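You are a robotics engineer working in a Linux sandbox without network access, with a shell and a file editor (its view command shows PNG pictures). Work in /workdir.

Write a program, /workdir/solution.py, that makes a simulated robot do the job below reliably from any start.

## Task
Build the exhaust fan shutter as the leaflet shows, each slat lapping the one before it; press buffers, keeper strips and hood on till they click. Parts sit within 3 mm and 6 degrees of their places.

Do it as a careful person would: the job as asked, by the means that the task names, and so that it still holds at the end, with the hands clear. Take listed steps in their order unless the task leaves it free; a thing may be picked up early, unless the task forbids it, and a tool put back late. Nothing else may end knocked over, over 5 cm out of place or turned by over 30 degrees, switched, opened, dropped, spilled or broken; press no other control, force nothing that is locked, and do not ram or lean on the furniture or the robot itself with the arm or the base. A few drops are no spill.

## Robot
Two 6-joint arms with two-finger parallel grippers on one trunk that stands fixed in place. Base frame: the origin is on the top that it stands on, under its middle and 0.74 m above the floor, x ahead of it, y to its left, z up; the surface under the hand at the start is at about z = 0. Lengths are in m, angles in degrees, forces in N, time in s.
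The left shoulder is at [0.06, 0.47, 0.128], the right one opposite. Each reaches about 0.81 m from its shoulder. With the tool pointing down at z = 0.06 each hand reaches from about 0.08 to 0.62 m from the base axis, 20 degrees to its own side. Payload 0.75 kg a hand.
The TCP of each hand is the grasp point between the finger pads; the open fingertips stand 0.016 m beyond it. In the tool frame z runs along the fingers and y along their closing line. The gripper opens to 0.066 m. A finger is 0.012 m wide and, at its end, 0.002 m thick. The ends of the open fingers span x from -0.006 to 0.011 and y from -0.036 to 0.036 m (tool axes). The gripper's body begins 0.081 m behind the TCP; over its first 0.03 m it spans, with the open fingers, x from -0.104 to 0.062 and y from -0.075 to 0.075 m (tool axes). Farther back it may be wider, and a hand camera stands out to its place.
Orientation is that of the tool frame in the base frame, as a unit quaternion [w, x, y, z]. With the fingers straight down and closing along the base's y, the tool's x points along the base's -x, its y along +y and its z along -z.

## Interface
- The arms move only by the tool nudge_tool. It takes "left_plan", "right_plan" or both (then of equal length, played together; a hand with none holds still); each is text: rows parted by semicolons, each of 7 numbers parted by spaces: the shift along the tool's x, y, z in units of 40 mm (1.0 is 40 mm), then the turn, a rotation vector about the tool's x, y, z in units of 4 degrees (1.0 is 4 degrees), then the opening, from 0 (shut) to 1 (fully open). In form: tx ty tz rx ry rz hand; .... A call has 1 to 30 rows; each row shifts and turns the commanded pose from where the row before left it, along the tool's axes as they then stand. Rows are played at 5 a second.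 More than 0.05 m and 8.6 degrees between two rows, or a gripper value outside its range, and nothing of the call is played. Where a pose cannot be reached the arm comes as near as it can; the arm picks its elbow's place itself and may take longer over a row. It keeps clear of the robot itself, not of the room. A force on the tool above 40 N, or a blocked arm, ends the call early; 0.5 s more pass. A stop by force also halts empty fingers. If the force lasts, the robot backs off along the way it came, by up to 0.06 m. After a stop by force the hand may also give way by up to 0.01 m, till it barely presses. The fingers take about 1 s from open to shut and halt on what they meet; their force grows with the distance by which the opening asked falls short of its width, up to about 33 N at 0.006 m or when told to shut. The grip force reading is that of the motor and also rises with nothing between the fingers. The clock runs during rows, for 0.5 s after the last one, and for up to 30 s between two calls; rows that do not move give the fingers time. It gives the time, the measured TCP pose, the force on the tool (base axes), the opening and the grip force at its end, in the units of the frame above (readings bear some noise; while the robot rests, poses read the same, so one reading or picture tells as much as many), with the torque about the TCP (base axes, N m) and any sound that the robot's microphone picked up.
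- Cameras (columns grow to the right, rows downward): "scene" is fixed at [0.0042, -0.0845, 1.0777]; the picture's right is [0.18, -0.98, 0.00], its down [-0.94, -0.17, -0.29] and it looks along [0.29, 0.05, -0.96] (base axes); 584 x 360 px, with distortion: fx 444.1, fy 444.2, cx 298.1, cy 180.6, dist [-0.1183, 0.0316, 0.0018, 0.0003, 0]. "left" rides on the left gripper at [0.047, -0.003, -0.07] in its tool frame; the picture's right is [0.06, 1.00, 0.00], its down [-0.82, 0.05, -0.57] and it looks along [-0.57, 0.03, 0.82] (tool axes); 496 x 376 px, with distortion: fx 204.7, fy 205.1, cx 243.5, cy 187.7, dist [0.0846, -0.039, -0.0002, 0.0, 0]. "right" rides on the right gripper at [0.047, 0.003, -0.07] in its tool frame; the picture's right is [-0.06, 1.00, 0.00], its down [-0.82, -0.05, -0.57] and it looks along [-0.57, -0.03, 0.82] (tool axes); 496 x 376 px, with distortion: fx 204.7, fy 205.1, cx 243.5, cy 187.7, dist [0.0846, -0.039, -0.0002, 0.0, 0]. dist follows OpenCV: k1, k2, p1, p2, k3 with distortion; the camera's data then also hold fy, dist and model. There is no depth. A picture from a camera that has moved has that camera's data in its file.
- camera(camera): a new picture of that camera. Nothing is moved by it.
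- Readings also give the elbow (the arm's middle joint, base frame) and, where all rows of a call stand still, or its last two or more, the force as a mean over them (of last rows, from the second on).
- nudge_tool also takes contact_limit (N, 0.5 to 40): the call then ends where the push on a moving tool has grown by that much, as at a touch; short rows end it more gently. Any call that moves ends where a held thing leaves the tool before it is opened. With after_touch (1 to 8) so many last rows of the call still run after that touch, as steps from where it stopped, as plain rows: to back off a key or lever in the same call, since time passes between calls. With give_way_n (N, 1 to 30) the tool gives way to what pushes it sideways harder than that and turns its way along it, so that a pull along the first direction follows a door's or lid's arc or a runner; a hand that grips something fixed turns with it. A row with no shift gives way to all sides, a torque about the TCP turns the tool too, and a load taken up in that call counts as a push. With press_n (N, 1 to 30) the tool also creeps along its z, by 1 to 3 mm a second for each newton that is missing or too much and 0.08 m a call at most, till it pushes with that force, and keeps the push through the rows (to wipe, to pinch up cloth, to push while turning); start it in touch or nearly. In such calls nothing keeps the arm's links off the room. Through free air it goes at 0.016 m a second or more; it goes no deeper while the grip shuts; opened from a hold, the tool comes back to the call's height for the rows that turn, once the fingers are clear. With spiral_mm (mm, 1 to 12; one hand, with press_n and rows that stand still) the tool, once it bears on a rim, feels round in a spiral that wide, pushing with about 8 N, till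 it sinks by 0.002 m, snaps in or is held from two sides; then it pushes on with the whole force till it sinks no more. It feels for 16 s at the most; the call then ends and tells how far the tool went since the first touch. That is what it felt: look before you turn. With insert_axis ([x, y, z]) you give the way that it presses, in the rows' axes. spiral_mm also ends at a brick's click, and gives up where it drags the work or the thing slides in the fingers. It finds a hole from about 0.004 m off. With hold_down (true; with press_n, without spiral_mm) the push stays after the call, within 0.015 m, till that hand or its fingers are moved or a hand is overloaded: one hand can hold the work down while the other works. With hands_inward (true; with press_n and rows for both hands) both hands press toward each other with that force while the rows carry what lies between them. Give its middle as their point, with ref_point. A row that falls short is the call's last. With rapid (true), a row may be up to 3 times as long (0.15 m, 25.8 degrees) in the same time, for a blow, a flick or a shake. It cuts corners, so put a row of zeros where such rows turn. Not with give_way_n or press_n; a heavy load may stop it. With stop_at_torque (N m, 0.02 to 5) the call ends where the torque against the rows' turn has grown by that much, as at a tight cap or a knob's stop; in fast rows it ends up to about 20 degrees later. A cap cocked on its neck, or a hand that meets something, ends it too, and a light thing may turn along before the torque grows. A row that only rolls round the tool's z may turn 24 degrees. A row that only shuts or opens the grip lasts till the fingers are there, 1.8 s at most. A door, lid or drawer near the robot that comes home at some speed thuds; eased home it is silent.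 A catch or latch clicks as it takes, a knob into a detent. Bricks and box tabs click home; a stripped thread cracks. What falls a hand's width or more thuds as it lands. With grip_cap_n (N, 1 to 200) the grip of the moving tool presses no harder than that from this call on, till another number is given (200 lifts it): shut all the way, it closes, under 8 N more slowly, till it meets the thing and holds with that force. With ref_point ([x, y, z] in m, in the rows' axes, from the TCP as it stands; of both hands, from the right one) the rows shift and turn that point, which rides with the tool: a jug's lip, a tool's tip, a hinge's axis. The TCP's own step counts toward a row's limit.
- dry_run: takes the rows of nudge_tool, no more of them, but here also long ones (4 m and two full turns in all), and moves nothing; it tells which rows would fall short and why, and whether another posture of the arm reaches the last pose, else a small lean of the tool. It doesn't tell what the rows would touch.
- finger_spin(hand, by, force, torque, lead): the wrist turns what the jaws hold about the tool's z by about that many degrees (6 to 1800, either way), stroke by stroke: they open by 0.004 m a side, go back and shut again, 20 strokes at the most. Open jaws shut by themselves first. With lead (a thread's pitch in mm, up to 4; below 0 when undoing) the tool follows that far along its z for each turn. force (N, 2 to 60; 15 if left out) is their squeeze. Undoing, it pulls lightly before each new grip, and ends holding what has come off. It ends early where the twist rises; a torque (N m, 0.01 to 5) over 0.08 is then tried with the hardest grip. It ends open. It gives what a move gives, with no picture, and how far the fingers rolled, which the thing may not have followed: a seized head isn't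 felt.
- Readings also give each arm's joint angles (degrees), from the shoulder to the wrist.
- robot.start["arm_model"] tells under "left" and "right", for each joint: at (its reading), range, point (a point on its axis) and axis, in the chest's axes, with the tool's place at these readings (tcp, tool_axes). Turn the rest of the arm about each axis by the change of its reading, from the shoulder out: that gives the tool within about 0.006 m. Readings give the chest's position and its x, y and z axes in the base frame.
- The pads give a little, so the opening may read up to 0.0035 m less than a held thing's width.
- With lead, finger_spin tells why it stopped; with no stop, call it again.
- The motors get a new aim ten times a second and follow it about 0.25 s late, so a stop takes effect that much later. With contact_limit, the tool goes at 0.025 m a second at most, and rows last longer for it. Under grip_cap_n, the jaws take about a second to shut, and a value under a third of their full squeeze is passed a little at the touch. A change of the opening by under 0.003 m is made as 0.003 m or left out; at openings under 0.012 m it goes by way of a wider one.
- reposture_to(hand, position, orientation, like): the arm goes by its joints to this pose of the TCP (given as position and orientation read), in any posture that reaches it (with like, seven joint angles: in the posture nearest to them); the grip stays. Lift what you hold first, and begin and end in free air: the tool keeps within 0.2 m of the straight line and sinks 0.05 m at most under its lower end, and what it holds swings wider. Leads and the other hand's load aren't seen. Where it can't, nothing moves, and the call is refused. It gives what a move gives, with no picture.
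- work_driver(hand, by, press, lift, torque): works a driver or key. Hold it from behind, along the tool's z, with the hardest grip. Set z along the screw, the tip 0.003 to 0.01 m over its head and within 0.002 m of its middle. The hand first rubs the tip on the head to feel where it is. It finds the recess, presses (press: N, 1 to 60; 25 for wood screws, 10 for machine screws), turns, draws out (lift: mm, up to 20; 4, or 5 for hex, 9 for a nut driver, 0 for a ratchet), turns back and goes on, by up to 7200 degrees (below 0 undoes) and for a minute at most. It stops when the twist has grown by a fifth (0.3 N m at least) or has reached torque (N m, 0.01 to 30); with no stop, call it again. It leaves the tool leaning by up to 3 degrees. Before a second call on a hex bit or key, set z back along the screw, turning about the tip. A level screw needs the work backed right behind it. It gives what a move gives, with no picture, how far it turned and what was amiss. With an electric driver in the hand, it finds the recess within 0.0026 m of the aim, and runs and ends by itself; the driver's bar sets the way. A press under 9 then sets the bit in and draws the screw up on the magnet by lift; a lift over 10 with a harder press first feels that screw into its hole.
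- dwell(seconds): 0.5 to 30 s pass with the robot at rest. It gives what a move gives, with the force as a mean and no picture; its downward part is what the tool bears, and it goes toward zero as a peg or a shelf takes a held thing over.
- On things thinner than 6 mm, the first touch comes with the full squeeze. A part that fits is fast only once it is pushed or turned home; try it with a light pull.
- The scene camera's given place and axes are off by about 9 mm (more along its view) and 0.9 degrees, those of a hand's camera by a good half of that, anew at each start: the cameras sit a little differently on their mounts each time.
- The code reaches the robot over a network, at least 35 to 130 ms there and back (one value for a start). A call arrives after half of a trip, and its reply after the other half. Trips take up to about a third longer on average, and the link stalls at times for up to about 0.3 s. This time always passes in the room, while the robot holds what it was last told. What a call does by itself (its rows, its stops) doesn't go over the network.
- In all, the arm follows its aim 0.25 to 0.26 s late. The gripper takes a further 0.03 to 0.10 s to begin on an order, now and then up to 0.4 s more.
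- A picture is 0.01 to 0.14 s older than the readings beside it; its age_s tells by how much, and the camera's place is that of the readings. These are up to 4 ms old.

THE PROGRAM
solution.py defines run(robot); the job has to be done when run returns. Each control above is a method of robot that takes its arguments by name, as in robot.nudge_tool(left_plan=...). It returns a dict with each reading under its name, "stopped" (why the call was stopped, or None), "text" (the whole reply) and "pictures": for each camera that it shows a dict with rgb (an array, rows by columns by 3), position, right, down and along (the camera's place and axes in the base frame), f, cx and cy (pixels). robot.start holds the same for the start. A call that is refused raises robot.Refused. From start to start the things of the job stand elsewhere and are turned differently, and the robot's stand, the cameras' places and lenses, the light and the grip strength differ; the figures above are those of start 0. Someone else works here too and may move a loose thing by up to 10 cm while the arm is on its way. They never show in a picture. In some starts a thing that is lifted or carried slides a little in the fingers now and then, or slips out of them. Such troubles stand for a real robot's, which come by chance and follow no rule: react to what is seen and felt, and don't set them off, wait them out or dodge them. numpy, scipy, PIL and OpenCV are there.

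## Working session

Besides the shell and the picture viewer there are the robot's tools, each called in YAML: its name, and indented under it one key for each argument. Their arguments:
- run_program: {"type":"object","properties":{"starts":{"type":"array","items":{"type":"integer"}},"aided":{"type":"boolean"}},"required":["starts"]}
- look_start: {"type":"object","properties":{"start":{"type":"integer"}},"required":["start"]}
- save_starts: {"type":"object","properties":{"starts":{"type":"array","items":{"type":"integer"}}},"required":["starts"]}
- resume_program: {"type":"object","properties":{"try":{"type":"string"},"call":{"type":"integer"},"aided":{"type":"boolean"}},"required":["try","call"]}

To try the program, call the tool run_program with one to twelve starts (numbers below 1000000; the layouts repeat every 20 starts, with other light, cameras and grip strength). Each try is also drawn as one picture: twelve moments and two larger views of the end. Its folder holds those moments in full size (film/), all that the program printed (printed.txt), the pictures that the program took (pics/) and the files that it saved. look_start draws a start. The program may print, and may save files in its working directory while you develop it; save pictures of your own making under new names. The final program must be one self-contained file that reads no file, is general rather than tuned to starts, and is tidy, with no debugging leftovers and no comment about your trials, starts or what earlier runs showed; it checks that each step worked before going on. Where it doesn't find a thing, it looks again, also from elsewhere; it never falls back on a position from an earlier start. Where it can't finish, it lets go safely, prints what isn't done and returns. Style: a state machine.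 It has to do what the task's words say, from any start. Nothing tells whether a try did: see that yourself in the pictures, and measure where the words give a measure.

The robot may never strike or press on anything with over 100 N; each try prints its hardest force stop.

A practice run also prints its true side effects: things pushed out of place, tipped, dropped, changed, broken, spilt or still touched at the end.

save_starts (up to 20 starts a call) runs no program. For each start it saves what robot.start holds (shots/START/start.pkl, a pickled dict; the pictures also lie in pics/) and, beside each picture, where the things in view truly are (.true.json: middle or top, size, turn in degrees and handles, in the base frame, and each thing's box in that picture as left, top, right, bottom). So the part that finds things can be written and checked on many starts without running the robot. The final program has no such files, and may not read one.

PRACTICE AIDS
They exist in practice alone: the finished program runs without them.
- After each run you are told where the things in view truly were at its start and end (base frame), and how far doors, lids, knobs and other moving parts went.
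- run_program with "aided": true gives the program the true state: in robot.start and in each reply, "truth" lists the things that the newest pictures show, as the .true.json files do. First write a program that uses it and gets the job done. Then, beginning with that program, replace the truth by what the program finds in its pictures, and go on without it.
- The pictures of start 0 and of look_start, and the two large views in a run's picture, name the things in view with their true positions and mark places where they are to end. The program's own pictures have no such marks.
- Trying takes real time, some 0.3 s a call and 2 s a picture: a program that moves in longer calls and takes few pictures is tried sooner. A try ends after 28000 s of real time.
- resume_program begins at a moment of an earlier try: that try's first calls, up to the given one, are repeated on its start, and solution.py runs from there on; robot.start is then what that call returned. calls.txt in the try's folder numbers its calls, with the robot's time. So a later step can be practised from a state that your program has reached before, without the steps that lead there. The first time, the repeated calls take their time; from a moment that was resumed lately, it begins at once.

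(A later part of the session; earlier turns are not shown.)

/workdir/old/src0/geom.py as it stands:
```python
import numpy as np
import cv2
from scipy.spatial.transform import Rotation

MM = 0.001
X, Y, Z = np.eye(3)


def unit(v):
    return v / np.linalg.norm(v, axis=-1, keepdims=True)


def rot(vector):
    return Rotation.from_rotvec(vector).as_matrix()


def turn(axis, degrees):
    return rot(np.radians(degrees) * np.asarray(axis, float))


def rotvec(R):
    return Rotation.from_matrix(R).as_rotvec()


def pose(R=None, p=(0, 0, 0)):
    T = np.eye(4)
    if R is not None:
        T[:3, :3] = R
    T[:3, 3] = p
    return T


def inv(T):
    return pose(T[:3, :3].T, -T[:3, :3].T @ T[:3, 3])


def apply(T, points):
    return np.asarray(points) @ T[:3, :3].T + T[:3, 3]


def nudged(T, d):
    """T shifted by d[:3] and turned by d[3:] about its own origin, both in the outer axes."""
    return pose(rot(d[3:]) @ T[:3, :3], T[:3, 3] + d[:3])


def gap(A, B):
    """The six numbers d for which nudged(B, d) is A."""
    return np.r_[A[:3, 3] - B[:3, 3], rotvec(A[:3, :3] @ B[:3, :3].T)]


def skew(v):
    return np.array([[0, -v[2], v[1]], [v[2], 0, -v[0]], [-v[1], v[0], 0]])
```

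View /workdir/v/m.png

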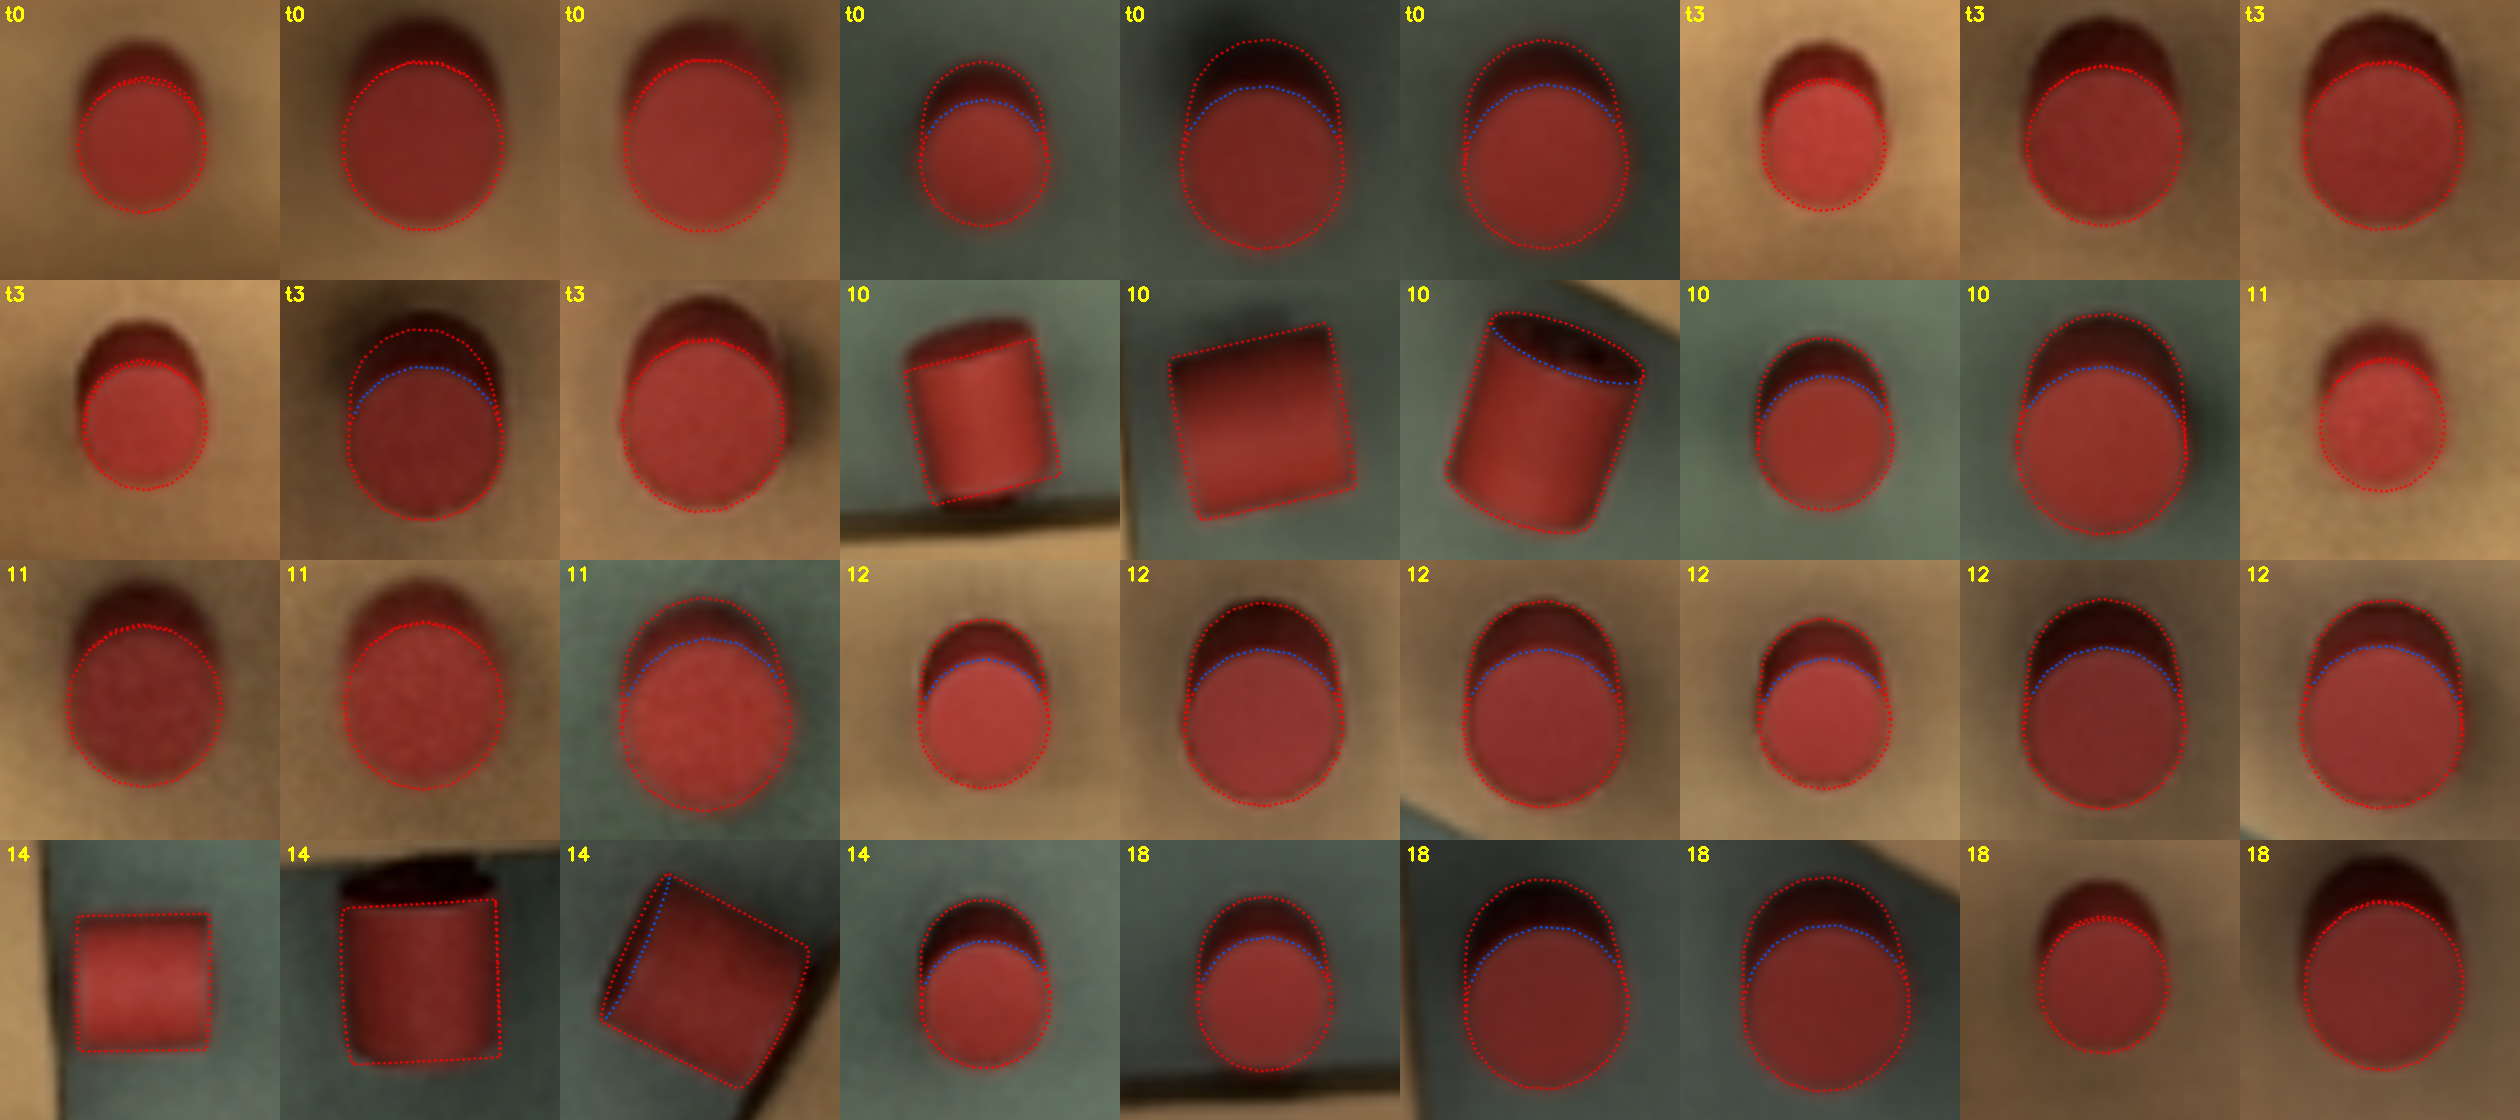

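```bash
cd /workdir && ls && wc -l src/*.py *.py && cat src/geom.py src/kin.py src/shape.py
```

```text
__pycache__
cal_frame.py
dev.py
exp1.py
exp2.py
exp3.py
fits.pkl
gather.py
grab.py
lib0.py
models.py
off.py
old
pics
plot.py
runs
shots
solution.py
src
start0
t1.py
t2.py
t3.py
t4.py
t5.py
t6.py
t7.py
t8.py
v
vis0.py
   99 src/body.py
   74 src/geom.py
  201 src/hand.py
   53 src/kin.py
  104 src/parts.py
   72 src/seek.py
  101 src/shape.py
  190 src/view.py
   82 src/world.py
   22 cal_frame.py
   59 dev.py
   59 exp1.py
   21 exp2.py
  108 exp3.py
   60 gather.py
   22 grab.py
   50 lib0.py
   78 models.py
    9 off.py
   12 plot.py
    4 solution.py
    9 t1.py
   10 t2.py
   20 t3.py
    4 t4.py
    8 t5.py
   12 t6.py
   22 t7.py
   18 t8.py
  167 vis0.py
 1750 total
import itertools
from types import SimpleNamespace

import cv2
import numpy as np
from scipy.linalg import block_diag, eigh
from scipy.spatial.transform import Rotation

MM = 0.001
X, Y, Z = np.eye(3)


def unit(v):
    return v / np.linalg.norm(v, axis=-1, keepdims=True)


def rot(vector):
    return Rotation.from_rotvec(vector).as_matrix()


def turn(axis, degrees):
    return rot(np.radians(degrees) * np.asarray(axis, float))


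def rotvec(R):
    return Rotation.from_matrix(R).as_rotvec()


def pose(R=None, p=(0, 0, 0)):
    T = np.eye(4)
    if R is not None:
        T[:3, :3] = R
    T[:3, 3] = p
    return T


def inv(T):
    return pose(T[:3, :3].T, -T[:3, :3].T @ T[:3, 3])


def apply(T, points):
    return np.asarray(points) @ T[:3, :3].T + T[:3, 3]


def nudged(T, d):
    """T shifted by d[:3] and turned by d[3:] about its own origin, both in the outer axes."""
    return pose(rot(d[3:]) @ T[:3, :3], T[:3, 3] + d[:3])


def gap(A, B):
    """The six numbers d for which nudged(B, d) is A."""
    return np.r_[A[:3, 3] - B[:3, 3], rotvec(A[:3, :3] @ B[:3, :3].T)]


def skew(v):
    return np.array([[0, -v[2], v[1]], [v[2], 0, -v[0]], [-v[1], v[0], 0]])


def raised(T, height):
    return pose(p=(0, 0, height)) @ T


def angle(a, b):
    """The angle between two directions, in degrees."""
    return np.degrees(np.arccos(np.clip(unit(a) @ unit(b), -1, 1)))


def heading(T):
    """The direction of a pose's x axis seen from above, in degrees."""
    return np.degrees(np.arctan2(T[1, 0], T[0, 0]))


def wrap(degrees):
    return (degrees + 180) % 360 - 180
from src.geom import *

JOINTS = [0, 1, 3, 4, 5, 6]
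DOWN = np.diag([-1.0, 1.0, -1.0])


class Chain:
    """An arm's joints as the robot describes them. Angles are in radians."""

    def __init__(self, model, chest):
        self.zero = np.radians(model["at"])[JOINTS]
        self.range = np.radians(model["range"])[JOINTS]
        self.points = np.array(model["point"])[JOINTS] + chest
        self.axes = unit(np.array(model["axis"])[JOINTS])
        self.cross = np.array([skew(a) for a in self.axes])
        self.tool = pose(Rotation.from_matrix(np.array(model["tool_axes"]).T).as_matrix(), np.array(model["tcp"]) + chest)

    def links(self, q):
        """The tool's pose, and a point and the direction of each joint's axis."""
        R, p, points, axes = np.eye(3), np.zeros(3), [], []
        for turned, point, axis, K in zip(q - self.zero, self.points, self.axes, self.cross):
            points.append(R @ point + p)
            axes.append(R @ axis)
            R = R @ (np.eye(3) + np.sin(turned) * K + (1 - np.cos(turned)) * K @ K)
            p = points[-1] - R @ point
        return pose(R, p) @ self.tool, np.array(points), np.array(axes)

    def forward(self, q):
        return self.links(q)[0]

    def jacobian(self, q):
        T, points, axes = self.links(q)
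        return np.c_[np.cross(axes, T[:3, 3] - points), axes].T

    def inverse(self, T, q):
        """The joint angles near q that bring the tool to T, or None."""
        weight = np.array([1, 1, 1, 0.2, 0.2, 0.2])
        for _ in range(25):
            now, points, axes = self.links(q)
            miss = gap(T, now) * weight
            if np.abs(miss).max() < 1e-6:
                return q
            J = np.c_[np.cross(axes, now[:3, 3] - points), axes].T * weight[:, None]
            step = np.linalg.solve(J.T @ J + 1e-6 * np.eye(6), J.T @ miss)
            q = q + step * min(1, 0.5 / np.abs(step).max())
        return None

    def weight_torque(self, q):
        """The torque of the arm's own weight about each joint."""
        T, p, axes = self.links(q)
        masses = [(1, (p[1] + p[2]) / 2, 0.8), (2, (p[2] + p[3]) / 2, 0.35), (3, (p[3] + p[4]) / 2, 0.35),
                  (5, T[:3, 3] - 0.11 * T[:3, 2], 0.7)]
        return sum((np.arange(6) <= link) * (axes * np.cross(at - p, -9.81 * kg * Z)).sum(1) for link, at, kg in masses)
from src.geom import *


def prism(axis, low, high, profile, tint):
    """A convex profile, given in the two axes that follow `axis`, drawn out along it. Lengths are in mm."""
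    profile = np.array(profile, float)
    n = len(profile)
    corners = np.zeros((2 * n, 3))
    corners[:, [(axis + 1) % 3, (axis + 2) % 3]] = np.tile(profile, (2, 1))
    corners[:, axis] = np.repeat(sorted((low, high)), n)
    corners *= MM
    along, i = np.eye(3)[axis], np.arange(n)
    normals = unit(np.cross(corners[(i + 1) % n] - corners[i], along))
    normals *= np.sign(((corners[i] - corners.mean(0)) * normals).sum(1))[:, None]
    normals = np.vstack([normals, -along, along])
    edges = np.vstack([np.c_[i, (i + 1) % n, i, [n] * n], np.c_[n + i, n + (i + 1) % n, i, [n + 1] * n],
                       np.c_[i, n + i, i, (i - 1) % n]])
    return SimpleNamespace(corners=corners, normals=normals, levels=(corners @ normals.T).max(0), edges=edges, tint=tint)


def box(x0, x1, y0, y1, z0, z1, tint):
    return prism(2, z0, z1, [(x0, y0), (x1, y0), (x1, y1), (x0, y1)], tint)


def rod(axis, low, high, a, b, radius, tint, sides=12):
    around = np.arange(sides) * 2 * np.pi / sides
    radius *= (1 + 1 / np.cos(np.pi / sides)) / 2
    return prism(axis, low, high, np.c_[a + radius * np.cos(around), b + radius * np.sin(around)], tint)


def moved(solid, T):
    corners, normals = apply(T, solid.corners), solid.normals @ T[:3, :3].T
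    return SimpleNamespace(corners=corners, normals=normals, levels=(corners @ normals.T).max(0), edges=solid.edges, tint=solid.tint)


class Shape:
    """A thing's form as a union of convex solids, with what is needed to foretell its edges in a picture."""

    def __init__(self, solids, spacing=4.0):
        self.spacing = spacing
        faces = max(len(s.levels) for s in solids)
        self.tint = solids[0].tint
        self.tints = np.array([s.tint for s in solids] + [""])
        self.normals = np.array([np.resize(s.normals, (faces, 3)) for s in solids])
        self.levels = np.array([np.resize(s.levels, faces) for s in solids])
        self.corners = np.vstack([s.corners for s in solids])
        self.low = np.array([s.corners.min(0) for s in solids])
        self.high = np.array([s.corners.max(0) for s in solids])
        self.heads, self.tails = (np.vstack([s.corners[s.edges[:, k]] for s in solids]) for k in (0, 1))
        self.faces = [np.vstack([s.normals[s.edges[:, k]] for s in solids]) for k in (2, 3)]
        self.owner = np.concatenate([[i] * len(s.edges) for i, s in enumerate(solids)])

    def clearance(self, points):
        """Roughly how far outside the shape each point lies; below zero inside it."""
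        near = np.all((self.low < points.max(0) + 0.01) & (self.high > points.min(0) - 0.01), 1)
        if not near.any():
            return np.full(len(points), 0.01)
        return (self.normals[near] @ points.T - self.levels[near, :, None]).max(1).min(0)

    def cast(self, eye, rays, shrink=0.0):
        """For each ray: how far along it the shape is met, which solid is met, and the normal there."""
        with np.errstate(all="ignore"):
            a, b = (self.low + min(shrink, 0) - eye) / rays[:, None], (self.high - min(shrink, 0) - eye) / rays[:, None]
            ray, solid = np.nonzero(np.minimum(a, b).max(2) <= np.maximum(a, b).min(2))
            slope = np.einsum("nkj,nj->nk", self.normals[solid], rays[ray])
            reach = (self.levels - shrink - self.normals @ eye)[solid] / slope
        enter = np.where(slope < 0, reach, -np.inf)
        face, enter, leave = enter.argmax(1), enter.max(1), np.where(slope >= 0, reach, np.inf).min(1)
        hits = np.nonzero((enter < leave) & (enter > 0))[0]
        hits = hits[np.argsort(-enter[hits])]
        depth, met, normal = np.full(len(rays), 9.0), np.full(len(rays), -1), np.zeros((len(rays), 3))
        depth[ray[hits]], met[ray[hits]] = enter[hits], solid[hits]
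        normal[ray[hits]] = self.normals[solid[hits], face[hits]]
        return depth, met, normal

    def edges(self, eye, spacing):
        """Points on the edges that show from `eye`, about `spacing` radians apart.

        Returns the points, the way across each edge (one radian long, outward at a rim), and whether it is a rim:
        a place where the shape's own tint ends."""
        front = [((eye - self.heads) * n).sum(1) > 0 for n in self.faces]
        sharp = (self.faces[0] * self.faces[1]).sum(1) < 0.8
        edge = np.nonzero((front[0] != front[1]) | (front[0] & front[1] & sharp))[0]
        span, sight = self.tails - self.heads, (self.tails + self.heads) / 2 - eye
        length = (np.linalg.norm(np.cross(span, sight), axis=1) / (sight * sight).sum(1))[edge]
        count = np.floor(length / spacing + edge * 0.618 % 1).astype(int)
        edge = np.repeat(edge, count)
        share = (np.arange(len(edge)) - np.repeat(np.cumsum(count) - count, count) + 0.5) / np.repeat(count, count)
        points = self.heads[edge] + span[edge] * share[:, None]
        rays = points - eye
        across = unit(np.cross(rays, span[edge])) * np.linalg.norm(rays, axis=1)[:, None]
        sides = [rays - 0.003 * across, rays + 0.003 * across]
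        (depth0, met0, normal0), (depth1, met1, normal1) = (self.cast(eye, s) for s in sides)
        step = np.abs(((sides[0] * depth0[:, None] - sides[1] * depth1[:, None]) * normal0).sum(1)) > 1.2 * MM
        tint0, tint1 = self.tints[met0], self.tints[met1]
        shows = (self.cast(eye, rays, 0.05 * MM)[0] > 0.998) & ((met0 == self.owner[edge]) | (met1 == self.owner[edge]))
        shows &= ((normal0 * normal1).sum(1) < 0.8) | step | (tint0 != tint1)
        rim = (tint0 == self.tint) != (tint1 == self.tint)
        across[tint0 != self.tint] *= -1
        self.last = (edge[shows], share[shows])  #DEV
        return points[shows], across[shows], rim[shows]
```

```bash
cd /workdir && cat src/view.py src/body.py
```

```text
from src.shape import *

MAT_COLOUR = np.array([105.0, 120.0, 98.0])


def ramp(x, zero, one):
    return np.clip((x - zero) / (one - zero), 0, 1)


def colour_gain(rgb):
    """The factors that bring a camera's colours to those in which the tints below are given."""
    pixels = cv2.blur(rgb, (3, 3))[::3, ::3].reshape(-1, 3) + 1.0
    red, blue = np.log(pixels[:, 0] / pixels[:, 1]), np.log(pixels[:, 2] / pixels[:, 1])
    mat = (red < -0.05) & (red > -0.28) & (blue < -0.05) & (blue > -0.35) & (pixels[:, 1] > 60)
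    return MAT_COLOUR / np.median(pixels[mat], 0) if mat.sum() > 300 else np.ones(3)


def leverage(jac):
    """Weights, 1 on average, that let a few short edges count as much as many long ones."""
    weight = np.ones(len(jac))
    for _ in range(2):
        share = ((jac @ np.linalg.inv((jac.T * weight) @ jac / len(jac) + 0.5 * np.eye(6))) * jac).sum(1) + 1e-6
        weight = np.clip(weight * share / (weight * share).mean(), 0.2, 8)
    return weight / weight.mean()


class View:
    """One picture of a hand's camera. Points and poses here are in the camera's own axes."""

    def __init__(self, picture, gain):
        self.rgb = picture["rgb"]
        self.focal = np.array([picture["f"], picture["fy"]])
        self.centre = np.array([picture["cx"], picture["cy"]]) - 0.5
        self.dist = np.array(picture["dist"], float)
        self.image = cv2.GaussianBlur((self.rgb * gain).astype(np.float32), (0, 0), 0.6)
        self.free = np.zeros(self.rgb.shape[:2], np.uint8)
        self.free[3:-3, 3:-3] = 1
        self.maps, self.stance = {}, None

    @property
    def camera(self):
        """The camera's pose in the base frame, as well as it is known by now."""
        return self.stance.body.camera(self.stance.q)

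    def project(self, points):
        x, y = (points[..., k] / np.maximum(points[..., 2], 1e-4) for k in (0, 1))
        r2 = np.minimum(x * x + y * y, 2.8)
        k1, k2, p1, p2, k3 = self.dist
        gain = 1 + r2 * (k1 + r2 * (k2 + r2 * k3)) + 2 * p1 * np.clip(y, -2, 2) + 2 * p2 * np.clip(x, -2, 2)
        pixels = np.stack([x * gain + p2 * r2, y * gain + p1 * r2], -1) * self.focal + self.centre
        return np.where(points[..., 2:] > 0.005, np.clip(pixels, -5000, 5000), -5000)

    def rays(self, pixels):
        K = np.array([[self.focal[0], 0, self.centre[0]], [0, self.focal[1], self.centre[1]], [0, 0, 1]])
        flat = cv2.undistortPointsIter(np.array(pixels, float).reshape(-1, 1, 2), K, self.dist, None, None, (3, 30, 1e-9))
        return np.c_[flat[:, 0], np.ones(len(flat))]

    def hide(self, outline):
        points = np.linspace(outline, np.roll(outline, -1, 0), 4, endpoint=False, axis=1).reshape(-1, 3)
        cv2.fillPoly(self.free, [np.round(self.project(points)).astype(np.int32)], 0)

    @staticmethod
    def read(image, pixels, method=cv2.INTER_LINEAR):
        if pixels.size == 0:
            return np.zeros(pixels.shape[:-1] + image.shape[2:])
        grid = pixels.astype(np.float32).reshape(len(pixels), -1, 2)
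        return cv2.remap(image, grid, None, method).reshape(pixels.shape[:-1] + image.shape[2:])

    def shows(self, pixels):
        return self.read(self.free, pixels, cv2.INTER_NEAREST) > 0

    def tint(self, name, blur=0.0):
        """How well each pixel fits a tint, from 0 to 1."""
        if (name, blur) not in self.maps:
            r, g, b = np.moveaxis(self.image, 2, 0)
            red, blue = np.log((r + 8) / (g + 8)), np.log((b + 8) / (g + 8))
            if blur:
                found = cv2.GaussianBlur(self.tint(name), (0, 0), blur)
            elif name == "pale":
                found = ramp(red, -0.07, -0.02) * ramp(red, 0.19, 0.13) * ramp(g, 50, 75) * ramp(blue, -0.42, -0.32)
            elif name == "dark":
                found = ramp(red, -0.10, -0.05) * ramp(red, 0.2, 0.13) * ramp(g, 170, 130) * ramp(blue, -0.22, -0.15)
            elif name == "black":
                found = ramp(g, 75, 50)
            elif name == "green":
                found = ramp(red, -0.24, -0.36)
            elif name == "mat":
                found = ramp(red, -0.03, -0.07) * ramp(red, -0.32, -0.26) * ramp(g, 30, 45)
            elif name == "red":
                found = ramp(red, 0.5, 0.8) * ramp(blue, -0.36, -0.22)
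            else:
                found = ramp(red, 0.12, 0.18) * ramp(blue, -0.25, -0.33)
            self.maps[name, blur] = found.astype(np.float32)
        return self.maps[name, blur]

    def edges(self, shape, T, blockers, spacing):
        """The edge points of a shape at T that nothing hides, in the shape's own axes."""
        points, across, rim = shape.edges(inv(T)[:3, 3], spacing / self.focal[0])
        seen = self.shows(self.project(apply(T, points)))
        for other, place in blockers:
            eye = inv(place)[:3, 3]
            seen &= other.cast(eye, apply(inv(place) @ T, points) - eye, -0.7 * MM)[0] > 1
        return points[seen], across[seen] / self.focal[0], rim[seen]

    def search(self, shape, T, spread, blockers, rng):
        """A few shifts of T, drawn within the covariance `spread`, at which the rims part the tint from the rest."""
        points, across, rim = self.edges(shape, T, blockers, shape.spacing)
        if rim.sum() < 8:
            return []
        root = np.linalg.cholesky(spread + 1e-12 * np.eye(6))
        jac = self.jacobian(T, points[rim], across[rim])[0] @ root
        picks = np.searchsorted(np.cumsum(leverage(jac)), (np.arange(90) + 0.5) / 90 * len(jac))
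        points, across, jac = points[rim][picks] @ T[:3, :3].T, across[rim][picks] @ T[:3, :3].T, jac[picks]
        draws = rng.normal(size=(1500, 6)) * rng.uniform(0.3, 1.5, (1500, 1))
        for blur in (4.0, 3.0, 2.0, 1.2, 1.2):
            shifts = draws @ root.T
            turned = Rotation.from_rotvec(shifts[:, 3:]).as_matrix().transpose(0, 2, 1)
            inner, outer = (self.project((points + s * (blur + 0.5) * across) @ turned + (T[:3, 3] + shifts[:, None, :3]))
                            for s in (-1, 1))
            image = self.tint(shape.tint, blur * 0.7)
            contrast = (self.read(image, inner) - self.read(image, outer)) * (self.shows(inner) & self.shows(outer))
            best = np.argsort(0.006 * (draws ** 2).sum(1) - contrast.mean(1))
            kept = []
            for draw in draws[best[:150]]:
                if all(np.abs(jac @ (draw - other)).mean() > 0.7 * blur for other in kept) and len(kept) < 10:
                    kept.append(draw)
            local = np.linalg.cholesky(np.linalg.inv(jac.T @ jac / len(jac) / (0.6 * blur) ** 2 + 6 * np.eye(6)))
            draws = np.vstack([kept] + [k + rng.normal(size=(n, 6)) @ local.T * rng.uniform(0.3, 1, (n, 1))
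                                        for k, n in zip(kept, (200, 120, 80) + (40,) * 7)])
        return [root @ draw for draw in kept[:3]]

    def jacobian(self, T, points, across):
        """How each edge moves across itself (px) as T is nudged; also its pixels and its normals there."""
        at = apply(T, points)
        pixels = self.project(at)
        along = unit(self.project(at + 1e-4 * unit(np.cross(at, across @ T[:3, :3].T))) - pixels)
        normals = along[:, ::-1] * (1, -1)
        normals *= np.sign(((self.project(at + across @ T[:3, :3].T) - pixels) * normals).sum(1))[:, None]
        slope = np.stack([((self.project(at + 1e-5 * axis) - pixels) * normals).sum(1) / 1e-5 for axis in (X, Y, Z)], 1)
        return np.c_[slope, np.cross(at - T[:3, 3], slope)], pixels, normals

    def steps(self, pixels, normals, rim, tint, reach):
        """Where along each normal the colour makes a step, and how likely each step is the edge sought."""
        offsets = np.arange(-reach - 1, reach + 1.01, 0.5)
        line = pixels[:, None] + normals[:, None] * offsets[:, None]
        colours = sum(self.read(self.image, line + k * normals[:, None, ::-1] * (1, -1), cv2.INTER_CUBIC) for k in (-1, 0, 1)) / 3
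        slope = np.linalg.norm(colours[:, 2:] - colours[:, :-2], axis=2)
        before, here, after = slope[:, :-2], slope[:, 1:-1], slope[:, 2:]
        peak = (here > before) & (here >= after) & self.shows(line[:, 2:-2])
        where = offsets[2:-2] + peak * 0.25 * (before - after) / np.minimum(before - 2 * here + after, -1e-6)
        weight = peak * ramp(here / (colours[:, 2:-2].mean(2) + 40), 0.025, 0.11)
        inside = self.read(self.tint(tint), line[:, 2:-2] - 1.8 * normals[:, None])
        return where, weight * np.where(rim[:, None], 0.15 + 0.85 * inside, 1)

    def refine(self, shape, T0, spread, blockers, shift):
        """Pulls the shape's edges, from T0 nudged by `shift`, onto the picture's."""
        T, prior = nudged(T0, shift), np.linalg.inv(spread + 1e-12 * np.eye(6))
        scale = np.repeat([3 * MM, np.radians(3)], 3)
        for widths in ((2.5, 2.0, 1.5, 1.2), (1.2, 1.0, 0.8, 0.8)):
            points, across, rim = self.edges(shape, T, blockers, shape.spacing)
            if len(points) < 8:
                return None
            jac, pixels, normals = self.jacobian(T, points, across)
            where, weight = self.steps(pixels, normals, rim, shape.tint, 2 * widths[0] + 1)
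            worth = leverage(jac * scale) * np.where(rim, 1, 0.6)
            step, pull = np.zeros(6), prior @ gap(T0, T)
            for width in widths:
                like = weight * np.exp(-0.5 * ((where - (jac @ step)[:, None]) / width) ** 2)
                total = like.sum(1)
                found, trust = (like * where).sum(1) / (total + 1e-9), total / (total + 0.15)
                weighted = jac.T * trust * worth / max(1, len(jac) / 50) / (0.6 * width) ** 2
                step = np.linalg.solve(weighted @ jac + prior, weighted @ found + pull)
            alone = step + np.linalg.solve(weighted @ jac + 0.02 * prior, weighted @ (found - jac @ step))
            T, measured = nudged(T, step), nudged(T, alone)
        miss, worth = gap(T, T0), worth / worth.sum()
        close = np.minimum(1.15 * trust, 1) * np.exp(-0.5 * ((found - jac @ step) / 1.2) ** 2)
        inside = self.read(self.tint(shape.tint), pixels + normals * (jac @ step - 1.5)[:, None])
        slack = 0.3 * np.diag(scale ** -2)
        weakest = eigh((jac.T * worth * close) @ jac + slack, (jac.T * worth) @ jac + slack, eigvals_only=True)[0]
        return SimpleNamespace(T=T, measured=measured, information=weighted @ jac, count=len(jac), match=worth @ close,
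                               weakest=weakest, colour=(worth * rim) @ inside / (worth @ rim + 1e-9),
                               strain=np.sqrt(miss @ prior @ miss))

    def fit(self, shape, T, spread, blockers=()):
        """The pose near T, within the covariance `spread`, at which the shape best explains the picture; or None."""
        shifts = [np.zeros(6)]
        if np.sqrt(np.trace(spread[:3, :3]) + 0.08 ** 2 * np.trace(spread[3:, 3:])) / T[2, 3] * self.focal[0] > 2:
            shifts += self.search(shape, T, spread, blockers, np.random.default_rng(0))
        fits = [f for f in (self.refine(shape, T, spread, blockers, s) for s in shifts) if f]
        return max(fits, key=lambda f: 2 * f.match + f.weakest + f.colour - 0.01 * f.strain ** 2, default=None)
from src.kin import *
from src.view import *

FULL_OPENING = 0.066
TIP = 0.016
USUAL_LOAD = np.array([0, 4.5, 3, 0, 0, 0])
# Spread of an arm's unknown errors: joint offsets, give under its weight, place of its base, place of its camera.
ERROR_SPREAD = np.r_[np.radians([1.0, 1.5, 1.5, 3.0, 3.0, 3.0]), np.radians([0.3, 0.3, 1.0, 1.0]),
                     [3 * MM] * 3, np.radians([0.3] * 2), [1.2 * MM] * 3, np.radians([0.5] * 3)]


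class Fingers:
    """The outline of the two open fingers in the tool's axes, in the manner of a Shape."""

    tint, spacing = "black", 4.0
    OUTLINE = np.array([(15.1, 14.4, -14), (8.8, 2.3, 16), (-0.95, 0, 16), (-17.65, 4.6, -30)]) * MM

    @classmethod
    def edges(cls, eye, spacing):
        share = np.linspace(0.07, 0.95, 16)[:, None]
        points, across = [], []
        for side in (-1, 1):
            outline = (cls.OUTLINE + Y * FULL_OPENING / 2) * (1, side, 1)
            for head, tail in (outline[:2], outline[2:]):
                points.append(head + (tail - head) * share)
                rays = points[-1] - eye
                across.append(side * unit(np.cross(rays, tail - head)) * np.linalg.norm(rays, axis=1)[:, None])
        return np.vstack(points), np.vstack(across), np.ones(4 * len(share), bool)

    @classmethod
    def covers(cls, opening):
        """Closed outlines round all that the fingers and their knuckles hide from the camera."""
        finger = [(11, 2, 17.5), (9, -1, 17.5), (-2, -1, 17.5), (-10.3, 1, -6), (-18.7, 3, -30), (-27, 3, -54), (0, 0.5, -82),
                  (22, 27, -44), (16.4, 14.6, -14)]
        knuckle = [(32, 8, -51), (32.3, 19.5, -52), (30.5, 24.5, -54), (26, 27, -57), (22, 27.5, -60), (19, 29, -70),
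                   (10, 34, -79), (10, 2, -79)]
        return [(np.array(outline) * MM + Y * opening / 2) * (1, side, 1) for outline in (finger, knuckle) for side in (-1, 1)]


class Body:
    """Where an arm's fingers and camera truly are, given its readings."""

    def __init__(self, start, side):
        self.side = side
        self.chain = Chain(start["arm_model"][side], start["chest position"])
        self.gain = colour_gain(start["pictures"][side]["rgb"])
        self.told_mount = inv(self.read_pose(start)) @ self.told_camera(start["pictures"][side])
        self.mount = self.told_mount
        self.errors = np.zeros(len(ERROR_SPREAD))

    def read_pose(self, reply):
        w, x, y, z = reply[self.side + "_orientation"]
        return pose(Rotation.from_quat([x, y, z, w]).as_matrix(), reply[self.side + "_position"])

    @staticmethod
    def told_camera(picture):
        axes = np.c_[picture["right"], picture["down"], picture["along"]]
        return pose(Rotation.from_matrix(axes).as_matrix(), picture["position"])

    def joints(self, reply, T):
        """The joint angles of a reply, refined by the finer reading T of the tool's pose."""
        q = np.radians(reply[self.side + "_joint angles"])[JOINTS]
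        weight = np.repeat([1 / (0.1 * MM), 1 / np.radians(0.04)], 3)
        J, miss = self.chain.jacobian(q) * weight[:, None], gap(T, self.chain.forward(q)) * weight
        return q + np.linalg.solve(J.T @ J + np.eye(6) / np.radians(0.1) ** 2, J.T @ miss)

    def find_fingers(self, picture):
        """Learns from the open fingers in a picture how the camera sits on the hand."""
        view = View(picture, self.gain)
        found = view.fit(Fingers, inv(self.told_mount), np.diag(np.repeat([6 * MM, np.radians(0.3)], 3) ** 2))
        if found:
            self.mount = inv(found.T)
        return found

    def offsets(self, q, errors):
        return errors[:6] + np.r_[0, errors[6:10], 0] * (self.chain.weight_torque(q) - USUAL_LOAD)

    def ends(self, errors):
        base = nudged(pose(p=self.chain.points[1]), np.r_[errors[10:15], 0]) @ pose(p=-self.chain.points[1])
        return base, nudged(np.eye(4), errors[15:])

    def tool(self, q, errors=None):
        errors = self.errors if errors is None else errors
        base, hand = self.ends(errors)
        return base @ self.chain.forward(q + self.offsets(q, errors)) @ hand

    def camera(self, q, errors=None):
        return self.tool(q, errors) @ self.mount

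    def view(self, picture, reply):
        """A picture as a View, with the stance of the arm that took it."""
        view = View(picture, self.gain)
        for outline in Fingers.covers(reply[self.side + "_gripper_width"]):
            view.hide(apply(inv(self.mount), outline))
        q = self.joints(reply, self.told_camera(picture) @ inv(self.told_mount))
        camera = self.camera(q)
        slopes = np.array([gap(self.camera(q, self.errors + d), camera) for d in 1e-5 * np.eye(len(self.errors))]).T / 1e-5
        view.stance = SimpleNamespace(body=self, q=q, slopes=slopes)
        return view
```

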